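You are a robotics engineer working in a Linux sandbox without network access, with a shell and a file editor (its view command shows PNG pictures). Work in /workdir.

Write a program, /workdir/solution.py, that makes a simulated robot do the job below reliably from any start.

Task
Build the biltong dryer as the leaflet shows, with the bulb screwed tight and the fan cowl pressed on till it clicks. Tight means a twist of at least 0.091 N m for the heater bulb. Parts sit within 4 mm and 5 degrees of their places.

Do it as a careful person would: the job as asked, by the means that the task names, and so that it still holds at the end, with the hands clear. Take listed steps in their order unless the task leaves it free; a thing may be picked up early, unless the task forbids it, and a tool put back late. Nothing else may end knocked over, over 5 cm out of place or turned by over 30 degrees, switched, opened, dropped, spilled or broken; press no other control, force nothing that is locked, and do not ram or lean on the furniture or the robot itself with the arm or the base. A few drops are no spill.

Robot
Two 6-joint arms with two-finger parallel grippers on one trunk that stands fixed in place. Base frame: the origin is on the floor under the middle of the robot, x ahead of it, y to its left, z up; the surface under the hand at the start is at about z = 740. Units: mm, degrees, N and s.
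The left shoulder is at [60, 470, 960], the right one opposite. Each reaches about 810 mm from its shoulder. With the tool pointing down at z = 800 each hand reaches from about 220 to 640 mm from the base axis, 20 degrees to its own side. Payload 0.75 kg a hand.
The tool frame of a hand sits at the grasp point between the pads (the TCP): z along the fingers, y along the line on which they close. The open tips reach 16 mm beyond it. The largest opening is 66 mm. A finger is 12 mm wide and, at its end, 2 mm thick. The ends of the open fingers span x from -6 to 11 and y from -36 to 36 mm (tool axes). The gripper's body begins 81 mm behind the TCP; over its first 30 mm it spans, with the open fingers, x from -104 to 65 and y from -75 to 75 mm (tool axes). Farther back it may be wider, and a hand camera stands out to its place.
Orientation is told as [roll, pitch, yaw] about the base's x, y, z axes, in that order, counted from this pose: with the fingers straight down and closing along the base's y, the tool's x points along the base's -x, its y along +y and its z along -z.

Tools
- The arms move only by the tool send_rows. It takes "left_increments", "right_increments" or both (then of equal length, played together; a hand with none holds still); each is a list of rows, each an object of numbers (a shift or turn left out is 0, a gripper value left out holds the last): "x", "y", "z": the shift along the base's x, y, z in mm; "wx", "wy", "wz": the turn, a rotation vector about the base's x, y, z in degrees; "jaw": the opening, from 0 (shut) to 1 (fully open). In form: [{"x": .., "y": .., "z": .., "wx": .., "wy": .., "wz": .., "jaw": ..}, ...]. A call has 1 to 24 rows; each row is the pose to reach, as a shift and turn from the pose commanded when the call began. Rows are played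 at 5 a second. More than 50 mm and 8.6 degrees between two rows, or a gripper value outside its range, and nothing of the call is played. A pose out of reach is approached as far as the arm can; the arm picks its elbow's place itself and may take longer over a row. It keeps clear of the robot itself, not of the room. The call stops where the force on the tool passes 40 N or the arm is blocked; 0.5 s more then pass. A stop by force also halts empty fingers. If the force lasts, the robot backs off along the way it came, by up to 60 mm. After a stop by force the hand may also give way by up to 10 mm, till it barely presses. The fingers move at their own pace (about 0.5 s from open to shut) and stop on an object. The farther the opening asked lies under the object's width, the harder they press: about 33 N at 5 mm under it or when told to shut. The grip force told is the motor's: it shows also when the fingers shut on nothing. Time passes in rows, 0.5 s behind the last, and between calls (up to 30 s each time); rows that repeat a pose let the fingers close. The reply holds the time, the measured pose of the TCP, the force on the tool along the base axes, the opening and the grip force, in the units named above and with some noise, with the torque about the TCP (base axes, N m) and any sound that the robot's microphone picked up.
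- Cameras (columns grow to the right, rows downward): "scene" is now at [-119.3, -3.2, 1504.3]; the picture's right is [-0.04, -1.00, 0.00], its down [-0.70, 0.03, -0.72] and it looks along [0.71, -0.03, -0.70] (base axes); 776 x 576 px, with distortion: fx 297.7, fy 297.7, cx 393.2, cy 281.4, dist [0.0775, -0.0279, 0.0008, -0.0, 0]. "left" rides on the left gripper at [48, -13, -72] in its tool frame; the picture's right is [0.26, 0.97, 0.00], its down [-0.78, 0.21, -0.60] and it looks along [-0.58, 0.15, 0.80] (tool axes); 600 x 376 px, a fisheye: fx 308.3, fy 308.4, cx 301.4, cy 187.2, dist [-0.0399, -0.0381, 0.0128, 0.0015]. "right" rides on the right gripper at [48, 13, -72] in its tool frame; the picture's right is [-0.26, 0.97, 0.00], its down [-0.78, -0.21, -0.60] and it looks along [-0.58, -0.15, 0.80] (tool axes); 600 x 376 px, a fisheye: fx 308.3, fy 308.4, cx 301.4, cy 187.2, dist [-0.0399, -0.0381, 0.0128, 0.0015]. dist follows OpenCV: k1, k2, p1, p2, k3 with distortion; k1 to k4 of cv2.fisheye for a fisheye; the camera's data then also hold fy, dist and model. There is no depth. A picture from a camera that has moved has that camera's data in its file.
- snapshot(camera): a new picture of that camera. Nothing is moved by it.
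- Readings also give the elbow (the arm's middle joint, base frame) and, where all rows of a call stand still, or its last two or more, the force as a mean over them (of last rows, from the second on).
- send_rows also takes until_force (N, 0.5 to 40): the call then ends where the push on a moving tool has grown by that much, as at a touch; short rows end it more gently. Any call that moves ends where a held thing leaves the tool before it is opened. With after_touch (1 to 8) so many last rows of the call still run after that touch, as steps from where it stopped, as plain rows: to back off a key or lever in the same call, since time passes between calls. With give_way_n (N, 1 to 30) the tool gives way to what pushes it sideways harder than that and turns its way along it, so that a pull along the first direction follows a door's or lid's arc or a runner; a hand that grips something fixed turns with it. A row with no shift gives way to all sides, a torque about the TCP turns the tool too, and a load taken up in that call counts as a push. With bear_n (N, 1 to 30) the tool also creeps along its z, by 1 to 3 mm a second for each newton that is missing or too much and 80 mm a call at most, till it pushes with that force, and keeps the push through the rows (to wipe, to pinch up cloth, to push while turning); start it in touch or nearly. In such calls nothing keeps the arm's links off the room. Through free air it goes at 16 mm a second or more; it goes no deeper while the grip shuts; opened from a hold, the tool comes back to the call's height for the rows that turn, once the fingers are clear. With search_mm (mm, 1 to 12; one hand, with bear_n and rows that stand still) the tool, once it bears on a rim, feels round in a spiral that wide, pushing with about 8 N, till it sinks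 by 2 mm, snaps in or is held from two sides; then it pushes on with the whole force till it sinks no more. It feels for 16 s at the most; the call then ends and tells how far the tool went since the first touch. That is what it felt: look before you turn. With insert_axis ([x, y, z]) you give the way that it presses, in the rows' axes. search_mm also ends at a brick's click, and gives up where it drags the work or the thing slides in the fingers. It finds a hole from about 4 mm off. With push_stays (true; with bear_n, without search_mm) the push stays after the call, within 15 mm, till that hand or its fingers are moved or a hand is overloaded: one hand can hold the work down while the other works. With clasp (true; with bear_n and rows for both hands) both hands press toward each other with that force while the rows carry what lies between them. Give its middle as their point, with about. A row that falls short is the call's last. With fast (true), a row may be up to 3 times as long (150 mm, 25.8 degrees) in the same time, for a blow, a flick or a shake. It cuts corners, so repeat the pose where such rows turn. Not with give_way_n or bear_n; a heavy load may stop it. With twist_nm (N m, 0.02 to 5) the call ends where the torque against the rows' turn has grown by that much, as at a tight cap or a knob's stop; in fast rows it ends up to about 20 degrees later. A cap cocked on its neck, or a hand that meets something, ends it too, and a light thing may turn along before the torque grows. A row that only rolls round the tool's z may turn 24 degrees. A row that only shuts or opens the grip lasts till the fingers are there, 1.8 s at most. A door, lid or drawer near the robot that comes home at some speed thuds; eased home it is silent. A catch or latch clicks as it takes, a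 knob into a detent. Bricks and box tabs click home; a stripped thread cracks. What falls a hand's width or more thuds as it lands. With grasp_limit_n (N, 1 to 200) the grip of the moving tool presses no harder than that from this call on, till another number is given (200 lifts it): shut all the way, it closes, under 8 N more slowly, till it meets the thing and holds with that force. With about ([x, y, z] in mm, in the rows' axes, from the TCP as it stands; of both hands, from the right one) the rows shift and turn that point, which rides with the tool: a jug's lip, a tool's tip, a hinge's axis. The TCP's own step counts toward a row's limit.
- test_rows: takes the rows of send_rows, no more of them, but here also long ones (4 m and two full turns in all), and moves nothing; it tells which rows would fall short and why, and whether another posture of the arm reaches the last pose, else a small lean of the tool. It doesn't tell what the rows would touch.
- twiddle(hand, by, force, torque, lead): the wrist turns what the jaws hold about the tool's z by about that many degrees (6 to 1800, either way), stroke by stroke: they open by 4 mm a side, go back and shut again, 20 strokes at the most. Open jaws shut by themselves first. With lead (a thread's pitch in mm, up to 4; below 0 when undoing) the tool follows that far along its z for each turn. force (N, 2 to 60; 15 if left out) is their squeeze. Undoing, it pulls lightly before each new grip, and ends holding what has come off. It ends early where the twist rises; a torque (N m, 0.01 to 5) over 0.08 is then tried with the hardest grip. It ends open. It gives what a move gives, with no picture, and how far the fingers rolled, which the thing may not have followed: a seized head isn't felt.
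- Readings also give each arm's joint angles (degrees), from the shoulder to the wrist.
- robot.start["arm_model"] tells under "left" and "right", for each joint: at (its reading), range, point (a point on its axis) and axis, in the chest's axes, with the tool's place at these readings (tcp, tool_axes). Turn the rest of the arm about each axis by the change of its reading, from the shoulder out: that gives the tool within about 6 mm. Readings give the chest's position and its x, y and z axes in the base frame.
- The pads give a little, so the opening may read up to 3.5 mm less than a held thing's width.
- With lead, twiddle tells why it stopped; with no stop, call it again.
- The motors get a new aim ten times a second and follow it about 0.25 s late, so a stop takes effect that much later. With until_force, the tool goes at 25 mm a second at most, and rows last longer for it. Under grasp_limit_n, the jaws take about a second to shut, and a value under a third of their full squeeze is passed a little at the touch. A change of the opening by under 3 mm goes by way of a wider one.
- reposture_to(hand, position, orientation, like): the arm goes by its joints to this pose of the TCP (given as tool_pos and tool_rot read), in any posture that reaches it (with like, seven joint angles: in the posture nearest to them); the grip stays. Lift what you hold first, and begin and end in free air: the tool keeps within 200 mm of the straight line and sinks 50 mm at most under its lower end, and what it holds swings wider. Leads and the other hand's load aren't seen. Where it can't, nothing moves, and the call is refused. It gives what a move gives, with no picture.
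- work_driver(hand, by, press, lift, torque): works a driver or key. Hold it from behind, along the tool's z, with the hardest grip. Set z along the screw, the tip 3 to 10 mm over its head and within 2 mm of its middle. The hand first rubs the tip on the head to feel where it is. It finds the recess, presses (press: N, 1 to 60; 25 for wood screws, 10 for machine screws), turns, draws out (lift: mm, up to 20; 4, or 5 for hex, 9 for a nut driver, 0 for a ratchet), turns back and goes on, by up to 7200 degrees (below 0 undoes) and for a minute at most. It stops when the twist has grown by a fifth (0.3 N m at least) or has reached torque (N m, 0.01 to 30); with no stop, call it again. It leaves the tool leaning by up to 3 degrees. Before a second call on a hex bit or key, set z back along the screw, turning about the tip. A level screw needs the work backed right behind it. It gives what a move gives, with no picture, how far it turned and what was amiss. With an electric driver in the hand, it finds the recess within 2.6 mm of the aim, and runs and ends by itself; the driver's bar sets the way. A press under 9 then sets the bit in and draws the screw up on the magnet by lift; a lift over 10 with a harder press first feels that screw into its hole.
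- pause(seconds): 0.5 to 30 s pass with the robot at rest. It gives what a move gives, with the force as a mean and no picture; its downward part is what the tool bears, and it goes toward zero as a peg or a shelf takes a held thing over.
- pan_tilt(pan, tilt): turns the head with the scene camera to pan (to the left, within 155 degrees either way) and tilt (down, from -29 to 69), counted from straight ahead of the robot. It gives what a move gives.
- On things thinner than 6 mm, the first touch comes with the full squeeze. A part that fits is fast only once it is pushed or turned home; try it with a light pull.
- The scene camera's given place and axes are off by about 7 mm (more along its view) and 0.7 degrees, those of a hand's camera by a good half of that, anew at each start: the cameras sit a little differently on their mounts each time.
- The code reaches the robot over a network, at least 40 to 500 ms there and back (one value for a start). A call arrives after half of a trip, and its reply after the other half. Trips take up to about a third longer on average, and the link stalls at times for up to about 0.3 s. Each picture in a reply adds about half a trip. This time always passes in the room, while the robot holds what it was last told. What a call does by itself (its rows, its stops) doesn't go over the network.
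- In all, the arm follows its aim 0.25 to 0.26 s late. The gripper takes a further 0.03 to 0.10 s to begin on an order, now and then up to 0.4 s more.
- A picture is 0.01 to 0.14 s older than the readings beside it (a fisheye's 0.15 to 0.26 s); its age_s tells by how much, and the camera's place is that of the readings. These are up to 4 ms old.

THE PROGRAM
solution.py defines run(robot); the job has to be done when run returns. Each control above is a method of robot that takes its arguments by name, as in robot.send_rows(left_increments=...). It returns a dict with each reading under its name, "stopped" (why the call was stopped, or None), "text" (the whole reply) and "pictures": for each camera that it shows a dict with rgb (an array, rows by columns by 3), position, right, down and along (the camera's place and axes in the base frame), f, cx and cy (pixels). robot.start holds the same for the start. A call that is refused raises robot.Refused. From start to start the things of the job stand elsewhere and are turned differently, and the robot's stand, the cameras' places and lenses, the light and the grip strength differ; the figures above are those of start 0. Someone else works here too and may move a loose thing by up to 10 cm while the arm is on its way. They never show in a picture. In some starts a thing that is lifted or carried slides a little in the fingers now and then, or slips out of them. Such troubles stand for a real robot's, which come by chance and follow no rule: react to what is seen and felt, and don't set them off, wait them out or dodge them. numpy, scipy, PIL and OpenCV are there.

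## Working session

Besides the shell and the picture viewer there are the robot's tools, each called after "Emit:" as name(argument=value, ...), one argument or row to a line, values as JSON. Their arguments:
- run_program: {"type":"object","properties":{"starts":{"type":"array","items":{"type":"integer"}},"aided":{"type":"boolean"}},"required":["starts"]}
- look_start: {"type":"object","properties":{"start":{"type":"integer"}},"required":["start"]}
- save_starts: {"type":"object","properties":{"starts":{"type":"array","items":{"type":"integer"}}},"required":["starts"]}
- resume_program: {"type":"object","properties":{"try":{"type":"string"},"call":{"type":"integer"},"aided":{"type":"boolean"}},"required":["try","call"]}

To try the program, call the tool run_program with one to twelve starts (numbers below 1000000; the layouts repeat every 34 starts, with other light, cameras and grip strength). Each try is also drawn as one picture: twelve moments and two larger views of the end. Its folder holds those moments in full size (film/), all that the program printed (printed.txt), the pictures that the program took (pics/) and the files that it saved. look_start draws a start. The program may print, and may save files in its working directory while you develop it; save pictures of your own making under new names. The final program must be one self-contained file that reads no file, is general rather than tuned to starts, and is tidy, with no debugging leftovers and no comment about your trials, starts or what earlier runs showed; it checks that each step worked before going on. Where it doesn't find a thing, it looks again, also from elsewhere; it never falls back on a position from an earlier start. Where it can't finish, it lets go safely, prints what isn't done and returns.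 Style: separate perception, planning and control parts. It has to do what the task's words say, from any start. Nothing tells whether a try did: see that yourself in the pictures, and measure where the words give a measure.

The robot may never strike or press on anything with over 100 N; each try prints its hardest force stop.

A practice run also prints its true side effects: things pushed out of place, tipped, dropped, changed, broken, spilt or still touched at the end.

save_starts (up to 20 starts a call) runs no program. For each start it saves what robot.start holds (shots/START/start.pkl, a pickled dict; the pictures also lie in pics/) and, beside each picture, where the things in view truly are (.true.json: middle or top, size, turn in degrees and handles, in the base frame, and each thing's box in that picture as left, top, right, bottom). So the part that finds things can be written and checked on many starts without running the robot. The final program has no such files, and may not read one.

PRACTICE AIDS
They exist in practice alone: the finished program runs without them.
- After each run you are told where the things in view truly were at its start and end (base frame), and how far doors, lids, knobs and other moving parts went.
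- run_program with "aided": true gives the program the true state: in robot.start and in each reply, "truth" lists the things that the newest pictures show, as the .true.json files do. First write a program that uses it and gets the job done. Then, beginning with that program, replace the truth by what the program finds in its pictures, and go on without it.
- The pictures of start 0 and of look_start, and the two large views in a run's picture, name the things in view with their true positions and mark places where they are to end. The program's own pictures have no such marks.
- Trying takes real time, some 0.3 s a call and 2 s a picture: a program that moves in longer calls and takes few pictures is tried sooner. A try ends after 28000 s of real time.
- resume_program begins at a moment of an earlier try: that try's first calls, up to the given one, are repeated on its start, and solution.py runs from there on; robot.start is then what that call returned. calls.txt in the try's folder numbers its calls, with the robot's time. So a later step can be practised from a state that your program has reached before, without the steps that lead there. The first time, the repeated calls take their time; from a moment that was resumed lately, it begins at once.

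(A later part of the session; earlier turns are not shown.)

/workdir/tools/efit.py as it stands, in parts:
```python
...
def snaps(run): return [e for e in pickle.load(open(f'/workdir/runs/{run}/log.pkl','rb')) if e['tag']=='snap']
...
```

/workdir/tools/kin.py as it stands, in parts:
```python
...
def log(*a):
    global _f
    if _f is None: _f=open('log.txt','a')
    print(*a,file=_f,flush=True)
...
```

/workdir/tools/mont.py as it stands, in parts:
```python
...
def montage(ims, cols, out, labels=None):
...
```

View /workdir/view/a.png

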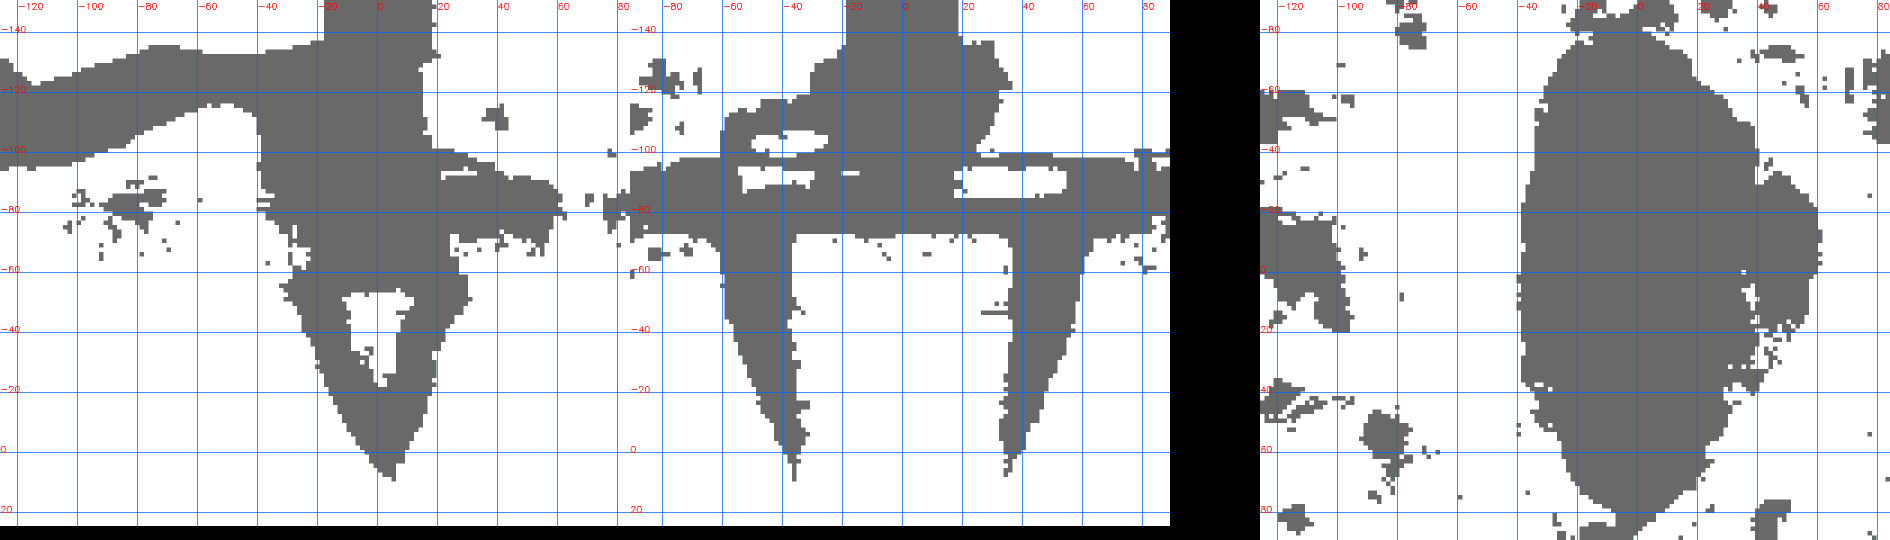

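```bash
cd /workdir && ls && ls tools runs && cat tools/kin.py
```

```text
pics
runs
shots
solution.py
start0
tools
view
runs:
003_start0
004_start25
005_start0
005_start6
005_start7
006_start0
007_start14
007_start19
007_start6
007_start7
008_start0
008_start6
008_start7

tools:
__pycache__
basic.py
efit.py
kin.py
mont.py
truth.py
import numpy as np, os, sys, time, pickle
from scipy.spatial.transform import Rotation as Rot
np.set_printoptions(precision=2,suppress=True,linewidth=170)
R0=np.diag([-1.,1,-1])
def rot(rpy): return Rot.from_euler('xyz',rpy,degrees=True).as_matrix()@R0
def rpy(R): return Rot.from_matrix(R@R0).as_euler('xyz',degrees=True)
def Rx(a): a=np.radians(a); c,s=np.cos(a),np.sin(a); return np.array([[1,0,0],[0,c,-s],[0,s,c]])
def Ry(a): a=np.radians(a); c,s=np.cos(a),np.sin(a); return np.array([[c,0,s],[0,1,0],[-s,0,c]])
def Rz(a): a=np.radians(a); c,s=np.cos(a),np.sin(a); return np.array([[c,-s,0],[s,c,0],[0,0,1]])
def pose(R,p): T=np.eye(4); T[:3,:3]=R; T[:3,3]=p; return T
inv=np.linalg.inv
SG={'left':-1,'right':1}
SH={'left':np.array([60,470,960.]),'right':np.array([60,-470,960.])}
L1,L2,L3,A0=305.86,300.0,199.76,11.23
LO=np.array([-175,-104,2,-175,-105,-175.]); HI=np.array([175,70,178,175,126,175.])
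def fk(h,q):
    s=SG[h]; A=Rz(s*q[0]); e=SH[h]+A@Ry(q[1]+A0)@[0,0,L1]; B=A@Ry(q[1]+q[2]); w=e+B[:,2]*L2
    R=B@Rz(s*q[3])@Ry(q[4])@Rz(s*q[5]); return pose(R,w+R[:,2]*L3)
def ik(h,T,margin=0):
    s=SG[h]; w=T[:3,3]-T[:3,2]*L3-SH[h]; az=np.degrees(np.arctan2(w[1],w[0])); r=np.hypot(w[0],w[1]); d=np.linalg.norm(w)
    c=(d*d-L1*L1-L2*L2)/(2*L1*L2)
    if abs(c)>1: return None
    el=np.degrees(np.arccos(c)); a=np.degrees(np.arctan2(r,w[2])-np.arctan2(L2*np.sin(np.radians(el)),L1+L2*c))
    q2=a-A0; q3=el+A0
    M=(Rz(az)@Ry(q2+q3)).T@T[:3,:3]
    q5=np.degrees(np.arccos(np.clip(M[2,2],-1,1))); q4=np.degrees(np.arctan2(M[1,2],M[0,2])); q6=np.degrees(np.arctan2(M[2,1],-M[2,0]))
    q=np.array([s*az,q2,q3,s*q4,q5,s*q6])
    if np.any(q<LO+margin) or np.any(q>HI-margin): return None
    return q
def jac(h,q):
    T=fk(h,q); J=np.zeros((6,6))
    for i in range(6):
        d=np.zeros(6); d[i]=1e-3; U=fk(h,q+d)
        J[:3,i]=(U[:3,3]-T[:3,3])/1e-3; J[3:,i]=Rot.from_matrix(U[:3,:3]@T[:3,:3].T).as_rotvec(degrees=True)/1e-3
    return J
def readq(rep,h): return np.array(rep[h+'_joint angles'])[[0,1,3,4,5,6]]
def readT(rep,h): return pose(rot(rep[h+'_tool_rot']),rep[h+'_tool_pos'])
def camT(p):
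    R=np.array([p['right'],p['down'],p['along']]).T; u,_,v=np.linalg.svd(R); return pose(u@v,p['position'])
KNOWN=('clock','left_','right_','chest','head pan','right joints','left joints')
def extra(rep): return [l for l in rep['text'].split('\n') if not l.startswith(KNOWN)]
LOG=[]
_f=None
def log(*a):
    global _f
    if _f is None: _f=open('log.txt','a')
    print(*a,file=_f,flush=True)
def dump(): pickle.dump(LOG,open('log.pkl','wb'))
class Arm:
    def __init__(s,robot,h):
        s.r=robot; s.h=h; s.rep=robot.start; s.T=readT(robot.start,h); s.jaw=1
        if h in robot.start['pictures']: s.cam=inv(s.T)@camT(robot.start['pictures'][h])
    def note(s,rep,tag,t):
        h=s.h; s.rep=rep; q=ik(h,s.T)
        LOG.append(dict(tag=tag,h=h,cmd=s.T.copy(),rep={k:v for k,v in rep.items() if k!='pictures'}))
        log(tag,h,'t%.1f'%(time.time()-t),rep['clock'],s.T[:3,3],'err',np.array(rep[h+'_tool_pos'])-s.T[:3,3],'dq',None if q is None else readq(rep,h)-q,'F',rep[h+'_ft_force'],'gap',rep[h+'_finger_gap'],rep['stopped'],extra(rep))
        return rep
    def home(s,T):
        t=time.time(); rep=s.r.reposture_to(hand=s.h,position=[float(v) for v in T[:3,3]],orientation=[float(v) for v in rpy(T[:3,:3])]); s.T=T.copy(); return s.note(rep,'home',t)
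    def play(s,Ts,jaw=None,tag='play',**kw):
        for k in range(0,len(Ts),24):
            rows=[]
            for T in Ts[k:k+24]:
                row=dict(zip(['x','y','z','wx','wy','wz'],map(float,np.r_[T[:3,3]-s.T[:3,3],Rot.from_matrix(T[:3,:3]@s.T[:3,:3].T).as_rotvec(degrees=True)])))
                if jaw is not None: row['jaw']=float(jaw)
                rows.append(row)
            t=time.time(); rep=s.r.send_rows(**{s.h+'_increments':rows},**kw); s.T=T.copy(); s.note(rep,tag,t)
        return rep
    def line(s,T,step=40,A=None):
        A=s.T if A is None else A
        d=T[:3,3]-A[:3,3]; w=Rot.from_matrix(T[:3,:3]@A[:3,:3].T).as_rotvec(degrees=True)
        n=int(max(1,np.ceil(np.linalg.norm(d)/step),np.ceil(np.linalg.norm(w)/8)))
        return [pose(Rot.from_rotvec(w*i/n,degrees=True).as_matrix()@A[:3,:3],A[:3,3]+d*i/n) for i in range(1,n+1)]
    def go(s,T,jaw=None,step=40,hold=0,**kw): return s.play(s.line(T,step)+[T]*hold,jaw,**kw)
    def snap(s,tag=''):
        t=time.time(); r=s.r.snapshot(camera=s.h); p=r['pictures'][s.h]
        LOG.append(dict(tag='snap',name=tag,h=s.h,pic=p,rep={k:v for k,v in s.rep.items() if k!='pictures'},truth=r.get('truth')))
        log('snap %.1f'%(time.time()-t),tag); return p
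    def view(s,target,dist,az,elev,aim=-10):
        """camera looks at target heading az, elev below the horizon"""
        ray=s.cam[:3,:3]@Rx(-aim)@[0,0,1]
        v=R0@ray; e0=np.degrees(np.arctan2(-v[2],v[0]))
        R=Rz(az)@Ry(elev-e0)@R0
        return pose(R,np.array(target)-R@ray*dist-R@s.cam[:3,3])

def project(p,P,T=None):
    T=camT(p) if T is None else T
    C=(np.asarray(P,float)-T[:3,3])@T[:3,:3]; k=p['dist']
    if p['model']=='fisheye':
        r=np.hypot(C[...,0],C[...,1])+1e-12; th=np.arctan2(r,C[...,2]); t2=th*th
        d=th*(1+t2*(k[0]+t2*(k[1]+t2*(k[2]+t2*k[3]))))/r; x,y=C[...,0]*d,C[...,1]*d
    else:
        a,b=C[...,0]/C[...,2],C[...,1]/C[...,2]; r2=a*a+b*b; g=1+r2*(k[0]+r2*(k[1]+r2*k[4]))
        x=a*g+2*k[2]*a*b+k[3]*(r2+2*a*a); y=b*g+k[2]*(r2+2*b*b)+2*k[3]*a*b
    return np.stack([p['f']*x+p['cx'],p['fy']*y+p['cy']],-1)
def rays(p,uv):
    uv=np.asarray(uv,float); x=(uv[...,0]-p['cx'])/p['f']; y=(uv[...,1]-p['cy'])/p['fy']; k=p['dist']
    if p['model']=='fisheye':
        rd=np.hypot(x,y)+1e-12; th=rd.copy()
        for _ in range(12): t2=th*th; th=rd/(1+t2*(k[0]+t2*(k[1]+t2*(k[2]+t2*k[3]))))
        return np.stack([x/rd*np.sin(th),y/rd*np.sin(th),np.cos(th)],-1)
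    a,b=x.copy(),y.copy()
    for _ in range(12):
        r2=a*a+b*b; g=1+r2*(k[0]+r2*(k[1]+r2*k[4])); a,b=(x-2*k[2]*a*b-k[3]*(r2+2*a*a))/g,(y-k[2]*(r2+2*b*b)-2*k[3]*a*b)/g
    v=np.stack([a,b,np.ones_like(a)],-1); return v/np.linalg.norm(v,axis=-1,keepdims=True)
def onz(p,uv,z,T=None):
    T=camT(p) if T is None else T
    v=rays(p,uv)@T[:3,:3].T; return T[:3,3]+v*((z-T[2,3])/v[...,2])[...,None]
def frames(h,q):
    s=SG[h]; A=Rz(s*q[0]); e=SH[h]+A@Ry(q[1]+A0)@[0,0,L1]; B=A@Ry(q[1]+q[2]); w=e+B[:,2]*L2; C=B@Rz(s*q[3]); R=C@Ry(q[4])@Rz(s*q[5])
    return [SH[h],SH[h],e,e,w,w],[s*A[:,2],A[:,1],A[:,1],s*B[:,2],C[:,1],s*R[:,2]],R
def grav(h,q):
    P,A,R=frames(h,q); ms=[(0.8,P[0]+(P[2]-P[0])*.68,2),(0.75,P[2]+(P[4]-P[2])*.6,3),(0.9,P[4]+R[:,2]*90,6)]
    return np.array([sum(np.dot(A[j],np.cross(c-P[j],[0,0,-9.81*m]))/1000 for m,c,k in ms if j<k) for j in range(6)])
def tau(rep,h):
    q=ik(h,readT(rep,h)); J=jac(h,q); return J[:3].T@rep[h+'_ft_force']*57.296/1000+J[3:].T@rep[h+'_ft_torque']
```

```bash
cd /workdir && cat tools/efit.py && cat tools/truth.py tools/mont.py && cat solution.py
```

```text
# experimental parametric edge fitter for measuring geometry
from kin import *
import cv2
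from scipy.optimize import least_squares
from mont import montage
def chans(p):
    if '_ch' not in p:
        f=p['rgb'].astype(np.float32); r,g,b=f[...,0],f[...,1],f[...,2]; s=r+g+b+30
        p['_ch']=dict(lum=(r+g+b)/765,warm=3*(r-g)/s,blue=3*(b-r)/s,R=r/255,B=b/255)
    return p['_ch']
def seg(a,b,n): 
    a,b=np.array(a,float),np.array(b,float); t=((np.arange(n)+1)/(n+1))[:,None]; return a+(b-a)*t,np.tile((b-a)/np.linalg.norm(b-a),(n,1))
def rect(cx,cy,w,h,z,n,ch,sign):
    c=[(cx-w/2,cy-h/2,z),(cx+w/2,cy-h/2,z),(cx+w/2,cy+h/2,z),(cx-w/2,cy+h/2,z)]; out=[]
    for i in range(4):
        P,D=seg(c[i],c[(i+1)%4],n); out.append((P,D,np.cross([0,0,1],D),ch,sign))
    return out
def circ(r,z,n,ch,sign,a0=0,a1=360):
    a=np.radians(np.linspace(a0,a1,n,endpoint=False)); u=np.c_[np.cos(a),np.sin(a),0*a]
    return [(u*r+[0,0,z],np.cross([0,0,1],u),-u,ch,sign)]
def boxsil(w,h,z0,z1,C,n,ch,sign):
    out=[]
    for top,bot in zip(rect(0,0,w,h,z1,n,ch,sign),rect(0,0,w,h,z0,n,ch,sign)):
        if np.dot(C-top[0][0],-top[2][0])>0: out.append(bot)
        else: out.append(top)
    return out
def expT(x): return pose(Rot.from_rotvec(x[3:6],degrees=True).as_matrix(),x[:3])
def logT(T): return np.r_[T[:3,3],Rot.from_matrix(T[:3,:3]).as_rotvec(degrees=True)]
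def fingermask(p):
    if '_fm' not in p:
        f=cv2.GaussianBlur(p['rgb'],(0,0),1).astype(int); m=((f.max(2)<100)&(f.max(2)-f.min(2)<16)).astype(np.uint8)
        n,l,st,_=cv2.connectedComponentsWithStats(m); m=np.isin(l,[i for i in range(1,n) if st[i,4]>4000 or st[i,0]==0 or st[i,0]+st[i,2]==600]).astype(np.uint8)
        p['_fm']=cv2.dilate(m,np.ones((9,9),np.uint8))>0
    return p['_fm']
def match(p,E,T,reach,thr=0.025,mask=True):
    """T camera in object frame"""
    U=[];N=[];W=[]
    s=np.arange(-reach-1,reach+1.01,0.5)
    for P,D,I,ch,sign in E:
        u=project(p,P,T); d=project(p,P+.1*D,T)-u; n=np.c_[-d[:,1],d[:,0]]; n/=np.linalg.norm(n,axis=1)[:,None]
        n*=np.sign(np.sum(n*(project(p,P+.1*I,T)-u),1))[:,None]
        X=(u[:,None]+n[:,None]*s[None,:,None]).astype(np.float32)
        v=cv2.remap(chans(p)[ch],X[...,0],X[...,1],cv2.INTER_CUBIC)
        g=(v[:,4:]-v[:,:-4])/2; g=g*sign if sign else abs(g)
        k=np.clip(g.argmax(1),1,g.shape[1]-2); i=np.arange(len(k)); a,b,c=g[i,k-1],g[i,k],g[i,k+1]
        off=s[2:-2][k]+0.5*np.clip(0.5*(a-c)/np.minimum(a-2*b+c,-1e-9),-1,1)
        m=u+n*off[:,None]; ok=(b>thr)&(b>=a)&(b>=c)&(m[:,0]>3)&(m[:,0]<596)&(m[:,1]>3)&(m[:,1]<372)
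        if mask: ok&=~fingermask(p)[np.clip(m[:,1].astype(int),0,375),np.clip(m[:,0].astype(int),0,599)]
        U.append(m);N.append(n);W.append(ok)
    return np.vstack(U),np.vstack(N),np.concatenate(W)
def resid(p,E,T,M):
    U,N,W=M; return np.sum((project(p,np.vstack([e[0] for e in E]),T)-U)*N,1)[W]
def draw(p,E,T,M=None,z=2):
    im=cv2.resize(p['rgb'][...,::-1],None,fx=z,fy=z,interpolation=cv2.INTER_CUBIC)
    u=project(p,np.vstack([e[0] for e in E]),T)
    for i,x in enumerate(u):
        if abs(x).max()<2000: cv2.circle(im,tuple(np.round((x+.5)*z-.5).astype(int)),1,(255,0,0) if M is None or M[2][i] else (0,0,255),-1)
    return np.ascontiguousarray(im[::-1,::-1])
def bundle(pics,Ts,model,g,free,reaches=(12,8,4,2,2)):
    Ts=list(Ts); g=dict(g)
    for it,reach in enumerate(reaches):
        Cs=[T[:3,3] for T in Ts]; Ms=[match(p,model(g,C),T,reach) for p,T,C in zip(pics,Ts,Cs)]; n=len(pics)
        def un(x): return [T@expT(x[6*i:6*i+6]) for i,T in enumerate(Ts)],{**g,**{k:g[k]+x[6*n+j] for j,k in enumerate(free)}}
        def f(x):
            T2,g2=un(x); return np.concatenate([resid(p,model(g2,C),T,M) for p,T,M,C in zip(pics,T2,Ms,Cs)]+[x*0.05,x[6*n:]*(1 if reach>5 else 0.1)])
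        r=least_squares(f,np.zeros(6*n+len(free)),loss='cauchy',f_scale=reach/4,max_nfev=25); Ts,g=un(r.x)
    print('med resid',np.median(abs(r.fun)),{k:round(float(g[k]),2) for k in free})
    return Ts,g,Ms
def pnp(p,P,uv,T):
    uv=np.array([599,375])-np.array(uv,float)
    r=least_squares(lambda x:np.r_[(project(p,P,T@expT(x))-uv).ravel(),x*.1],np.zeros(6)); return T@expT(r.x)
def basemodel(g,C):
    E=boxsil(g['w'],g['h'],0,g['H'],C,30,'warm',1)
    for sx in (-1,1):
        E+=rect(sx*g['rx'],0,g['rw'],g['rh'],g['H'],10,'lum',-1)
        for sy in (-1,1): E+=rect(sx*g['sx'],sy*g['sy'],g['s'],g['s'],g['H'],6,'lum',-1)
    a=np.degrees(np.arctan2(C[1],C[0]))
    E+=circ(g['r1'],g['H'],14,'B',1,a-70,a+70)+circ(g['r1'],g['z1'],6,'B',1,a+90,a+130)+circ(g['r1'],g['z1'],6,'B',1,a-130,a-90)+circ(g['r3'],g['z2'],16,'lum',-1)
    return E
def snaps(run): return [e for e in pickle.load(open(f'/workdir/runs/{run}/log.pkl','rb')) if e['tag']=='snap']
def gradmaps(p,ch,sig):
    key=('g',ch,sig)
    if key not in p:
        c=cv2.GaussianBlur(chans(p)[ch],(0,0),1.0); gx=cv2.Sobel(c,cv2.CV_32F,1,0)/8; gy=cv2.Sobel(c,cv2.CV_32F,0,1)/8
        m=np.hypot(gx,gy)+1e-9; w=m*m/(m*m+0.03**2)*~fingermask(p)
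        p[key]=np.stack([cv2.GaussianBlur((w*np.clip((gx*np.cos(a)+gy*np.sin(a))/m,0,1)**8).astype(np.float32),(0,0),sig)*sig for a in np.arange(12)*np.pi/6])
    return p[key]
def coarse(p,E,T,sd,rng=np.random.default_rng(0)):
    P=np.vstack([e[0] for e in E]); I=np.vstack([e[2]*e[4] for e in E]); D=np.vstack([e[1] for e in E]); names=sorted({e[3] for e in E}); ci=np.concatenate([[names.index(e[3])]*len(e[0]) for e in E])
    u=project(p,P,T); k=(abs(u-[300,188])<[330,220]).all(1); P,I,D,ci,u=P[k],I[k],D[k],ci[k],u[k]
    d=project(p,P+.1*D,T)-u; n=np.c_[-d[:,1],d[:,0]]; n*=np.sign(np.sum(n*(project(p,P+.1*I,T)-u),1))[:,None]
    b=np.round(np.arctan2(n[:,1],n[:,0])/(np.pi/6)).astype(int)%12
    J=np.stack([(project(p,P,T@expT(e*.1))-u)/.1 for e in np.eye(6)]).astype(np.float32)
    X=rng.normal(size=(6000,6))*sd
    for sig,keep,sh in ((6,60,.35),(4,40,.2),(2.5,20,.1),(2.5,1,0)):
        G=np.stack([gradmaps(p,c,sig) for c in names]); U=np.round(u+np.tensordot(X,J,1)).astype(int)
        sc=G[ci,b,np.clip(U[...,1],0,375),np.clip(U[...,0],0,599)].sum(1); X=X[np.argsort(-sc)[:keep]]
        if sh: X=np.vstack([X,np.repeat(X,2000//keep,0)+rng.normal(size=(2000//keep*keep,6))*sd*sh])
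    return T@expT(X[0])
def refine(p,model,T,reaches=(6,4,2,2)):
    for reach in reaches:
        E=model(T[:3,3]); M=match(p,E,T,reach)
        r=least_squares(lambda x:np.r_[resid(p,E,T@expT(x),M),x*.05],np.zeros(6),loss='cauchy',f_scale=reach/4,max_nfev=15); T=T@expT(r.x)
    return T,M,r
GB=dict(w=231.2,h=161.2,H=29.5,rx=54,rw=48.4,rh=78.4,sx=90,sy=55,s=20.7,r1=22.3,z1=38,r3=7.3,z2=46.3)
def chans(p):
    if '_ch' not in p:
        f=p['rgb'].astype(np.float32); r,g,b=f[...,0],f[...,1],f[...,2]
        p['_ch']=dict(lum=(r+g+b)/765,warm=(r-.5*g-.5*b)/200,B=b/255,R=r/255,red=(r-g)/255,G=g/255)
    return p['_ch']
GB=dict(w=230,h=160,H=30,rx=54,rw=48.8,rh=78.8,sx=90,sy=55,s=21,r1=22.4,z1=39.3,r3=7.5,z2=46.8)
def calcam(c,p):
    h,X,x=c; return fk(h,ik(h,camT(p)@inv(X))+x[:6])@X@expT(x[6:12])
def contrast(p,M):
    U,N,W=M; l=[cv2.remap(chans(p)['lum'],*(U+N*k).T.astype(np.float32)[:,None],cv2.INTER_LINEAR)[0] for k in (2,-2)]; return ((l[0]-l[1])/(l[0]+l[1]+1e-6))[W]
import json,glob
def truth(s):
    out=[]
    for c in ['scene','left','right']:
        for t in json.load(open(f'/workdir/shots/{s}/pics/000_{c}.true.json'))['things']:
            if not any(o['name']==t['name'] and o.get('centre')==t.get('centre') for o in out): out.append(t)
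    return out
import sys, cv2, numpy as np
def montage(ims, cols, out, labels=None):
    h=max(i.shape[0] for i in ims); w=max(i.shape[1] for i in ims)
    rows=(len(ims)+cols-1)//cols
    M=np.zeros((rows*h,cols*w,3),np.uint8)
    for k,i in enumerate(ims):
        i=i.copy()
        if i.ndim==2: i=cv2.cvtColor(i,cv2.COLOR_GRAY2BGR)
        if labels: cv2.putText(i,str(labels[k]),(3,14),0,0.5,(0,255,255),1)
        M[k//cols*h:k//cols*h+i.shape[0],k%cols*w:k%cols*w+i.shape[1]]=i
    cv2.imwrite(out,M)
import sys; sys.path.insert(0,'/workdir/tools')
from kin import *
def jmove(a,q,**kw):
    h=a.h; q0=ik(h,a.T); n=int(max(1,np.ceil(max(abs(q-q0)[:3].max()/3,abs(q-q0).sum()/8))))
    return a.play([fk(h,q0+(q-q0)*i/n) for i in range(1,n+1)]+[fk(h,q)]*2,**kw)
def creep(robot,l,T):
    rng=np.random.default_rng(2); h='left'
    l.home(T); q0=ik(h,T)
    for i in range(110):
        q=ik(h,readT(l.rep,h)); g=grav(h,q)
        band=np.array([.2,.3+.12*g[1],.75,.3,.35,.35]); sag=np.array([0,.14*g[1]+.3,.45,.8*g[3],.8*g[4],0])
        u=np.clip(rng.uniform(-1,1,6)-(q-q0)*.3,-1.1,1.1)
        l.play([fk(h,q-sag+u*band)],tag='c'); l.play([l.T]*(1 if i%2 else 5),tag='c')
    l.home(readT(l.rep,h)); l.home(l.T)
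def run(robot):
    t0=time.time(); rng=np.random.default_rng(1); s=int(os.getcwd().split('start')[-1])
    b=[t for t in robot.start['truth'] if t['name']=='dryer base'][0]; c=np.array(b['centre'])
    l=Arm(robot,'left'); r=Arm(robot,'right')
    HR=pose(rot([0,0,10]),[300,-400,1060]); HL=pose(rot([0,0,-10]),[300,400,1060])
    r.home(HR); l.home(HL)
    if s==6: creep(robot,l,pose(rot([0,0,-40]),[380,150,860]))
    if s==7: creep(robot,l,pose(rot([0,-30,-70]),[400,130,1090]))
    if s==0:
        LOG.append(dict(tag='scene',pic=robot.snapshot(camera='scene')['pictures']['scene']))
        for a,H in ((l,HL),(r,HR)):
            h=a.h; n=0; az0=np.degrees(np.arctan2(*(c-SH[h])[1::-1]))
            while n<9:
                T=a.view(c+np.r_[rng.uniform(-30,30,2),0],rng.uniform(240,340),az0+rng.uniform(-80,80),rng.uniform(40,85))
                T=T@pose(Rz(rng.uniform(-25,25)),[0,0,0]); q=ik(h,T,5)
                if q is None or T[2,3]<(975 if h=='right' else 930) or q[4]<30 or q[2]<35: continue
                jmove(a,q); a.snap('rand'); n+=1
            a.home(H)
        P=np.array([300,0,880.]); l.home(pose(rot([0,0,-60]),P+[0,0,100])); l.go(pose(rot([0,0,-60]),P)); q0=ik('left',l.T)
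        r.home(r.view(P+[0,0,50],260,65,25,aim=-12))
        for q6 in (-170,-135,-90,-45,0,45,90,135,170):
            q0[5]=q6; jmove(l,q0); r.rep=l.rep; r.snap('grip')
        r.go(r.view(P+[0,0,20],190,65,0,aim=-14),hold=2)
        for q6 in (145,100,55,10,-35,-80,-125):
            q0[5]=q6; jmove(l,q0); r.rep=l.rep; r.snap('grip')
        r.go(r.view(P+[0,0,130],300,65,0,aim=-10),hold=2)
        for q6 in (-125,-35,55):
            q0[5]=q6; jmove(l,q0,jaw=0); r.rep=l.rep; r.snap('grip')
    dump()
    print(time.time()-t0)
```

View /workdir/start0/pics/000_scene.png

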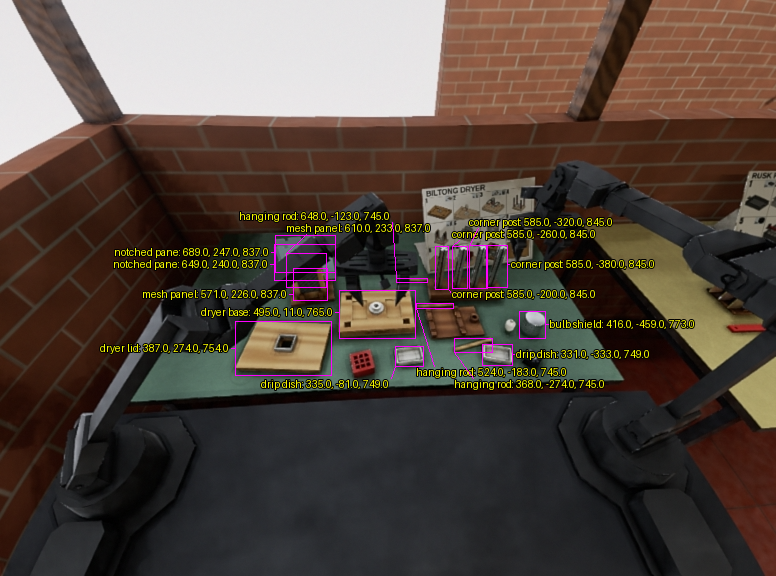

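```bash
cd /workdir && cat > /tmp/a.py <<'E'
import sys; sys.path.insert(0,'/workdir/tools')
from efit import *
S=snaps('006_start0')
ims=[s['pic']['rgb'][::-1,::-1,::-1] for s in S]
montage([ims[i] for i in (0,2,4,5,6,7,9,11,13)],3,'/workdir/view/m1.png',(0,2,4,5,6,7,9,11,13))
montage([ims[i] for i in (14,15,17,18,20,21,22,23,24)],3,'/workdir/view/m2.png',(14,15,17,18,20,21,22,23,24))
L=pickle.load(open('/workdir/runs/008_start0/log.pkl','rb'))
p=[e for e in L if e['tag']=='scene'][0]['pic']
cv2.imwrite('/workdir/view/m3.png',cv2.resize(p['rgb'][150:430,100:680,::-1],None,fx=3,fy=3,interpolation=cv2.INTER_CUBIC))
E
python /tmp/a.py; cat shots/0/pics/000_scene.true.json | head -60; ls view
```

```text
{"time_s": 0.0, "things": [{"name": "dryer base", "centre": [495.0, 11.0, 765.0], "size": [230.0, 160.0, 50.0], "yaw": -88.0, "tilt": 0, "foot_top_z": [740.0, 790.0], "box": [339, 290, 415, 338]}, {"name": "corner post", "centre": [585.0, -200.0, 845.0], "size": [20.0, 20.0, 190.0], "yaw": -90.0, "tilt": 0, "foot_top_z": [750.0, 940.0], "box": [435, 246, 448, 289]}, {"name": "corner post", "centre": [585.0, -260.0, 845.0], "size": [20.0, 20.0, 190.0], "yaw": -90.0, "tilt": 0, "foot_top_z": [750.0, 940.0], "box": [452, 246, 467, 288]}, {"name": "corner post", "centre": [585.0, -320.0, 845.0], "size": [20.0, 20.0, 190.0], "yaw": -90.0, "tilt": 0, "foot_top_z": [750.0, 940.0], "box": [469, 245, 487, 288]}, {"name": "corner post", "centre": [585.0, -380.0, 845.0], "size": [20.0, 20.0, 190.0], "yaw": -90.0, "tilt": 0, "foot_top_z": [750.0, 940.0], "box": [486, 245, 507, 287]}, {"name": "notched pane", "centre": [649.0, 240.0, 837.0], "size": [168.0, 4.0, 166.0], "yaw": -80.0, "tilt": 0, "foot_top_z": [754.0, 919.0], "box": [274, 244, 335, 280]}, {"name": "mesh panel", "centre":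 [571.0, 226.0, 837.0], "size": [98.0, 4.0, 166.0], "yaw": -80.0, "tilt": 0, "foot_top_z": [754.0, 919.0], "box": [293, 268, 327, 300]}, {"name": "notched pane", "centre": [689.0, 247.0, 837.0], "size": [168.0, 4.0, 166.0], "yaw": -80.0, "tilt": 0, "foot_top_z": [754.0, 919.0], "box": [275, 235, 335, 272]}, {"name": "mesh panel", "centre": [610.0, 233.0, 837.0], "size": [98.0, 4.0, 166.0], "yaw": -80.0, "tilt": 0, "foot_top_z": [754.0, 919.0], "box": [286, 253, 326, 287]}, {"name": "hanging rod", "centre": [648.0, -123.0, 745.0], "size": [122.0, 10.0, 10.0], "yaw": 85.0, "tilt": 0, "foot_top_z": [740.0, 750.0], "box": [396, 278, 427, 282]}, {"name": "hanging rod", "centre": [524.0, -183.0, 745.0], "size": [122.0, 10.0, 10.0], "yaw": 92.0, "tilt": 99, "foot_top_z": [739.0, 751.0], "box": [416, 303, 453, 308]}, {"name": "hanging rod", "centre": [368.0, -274.0, 745.0], "size": [122.0, 10.0, 10.0], "yaw": 105.0, "tilt": 137, "foot_top_z": [738.0, 752.0], "box": [454, 338, 492, 352]}, {"name": "bulb shield", "centre": [416.0, -459.0, 773.0], "size": [54.0, 54.0, 66.0], "yaw": -170.0, "tilt": 0, "foot_top_z": [740.0, 806.0], "box": [519, 311, 545, 338]}, {"name": "drip dish", "centre": [335.0, -81.0, 749.0], "size": [46.0, 76.0, 18.0], "yaw": -174.0, "tilt": 0, "foot_top_z": [740.0, 758.0], "box": [395, 346, 423, 366]}, {"name": "drip dish", "centre": [331.0, -333.0, 749.0], "size": [46.0, 76.0, 18.0], "yaw": -14.0, "tilt": 0, "foot_top_z": [740.0, 758.0], "box": [482, 344, 512, 365]}, {"name": "dryer lid", "centre": [387.0, 274.0, 754.0], "size": [226.0, 156.0, 29.0], "yaw": -95.0, "tilt": 0, "foot_top_z": [740.0, 769.0], "box": [235, 321, 331, 375]}]}a.png
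a0.png
a1.png
a2.png
b.png
cal0.pkl
calib.pkl
m0.png
m1.png
m2.png
m3.png
```

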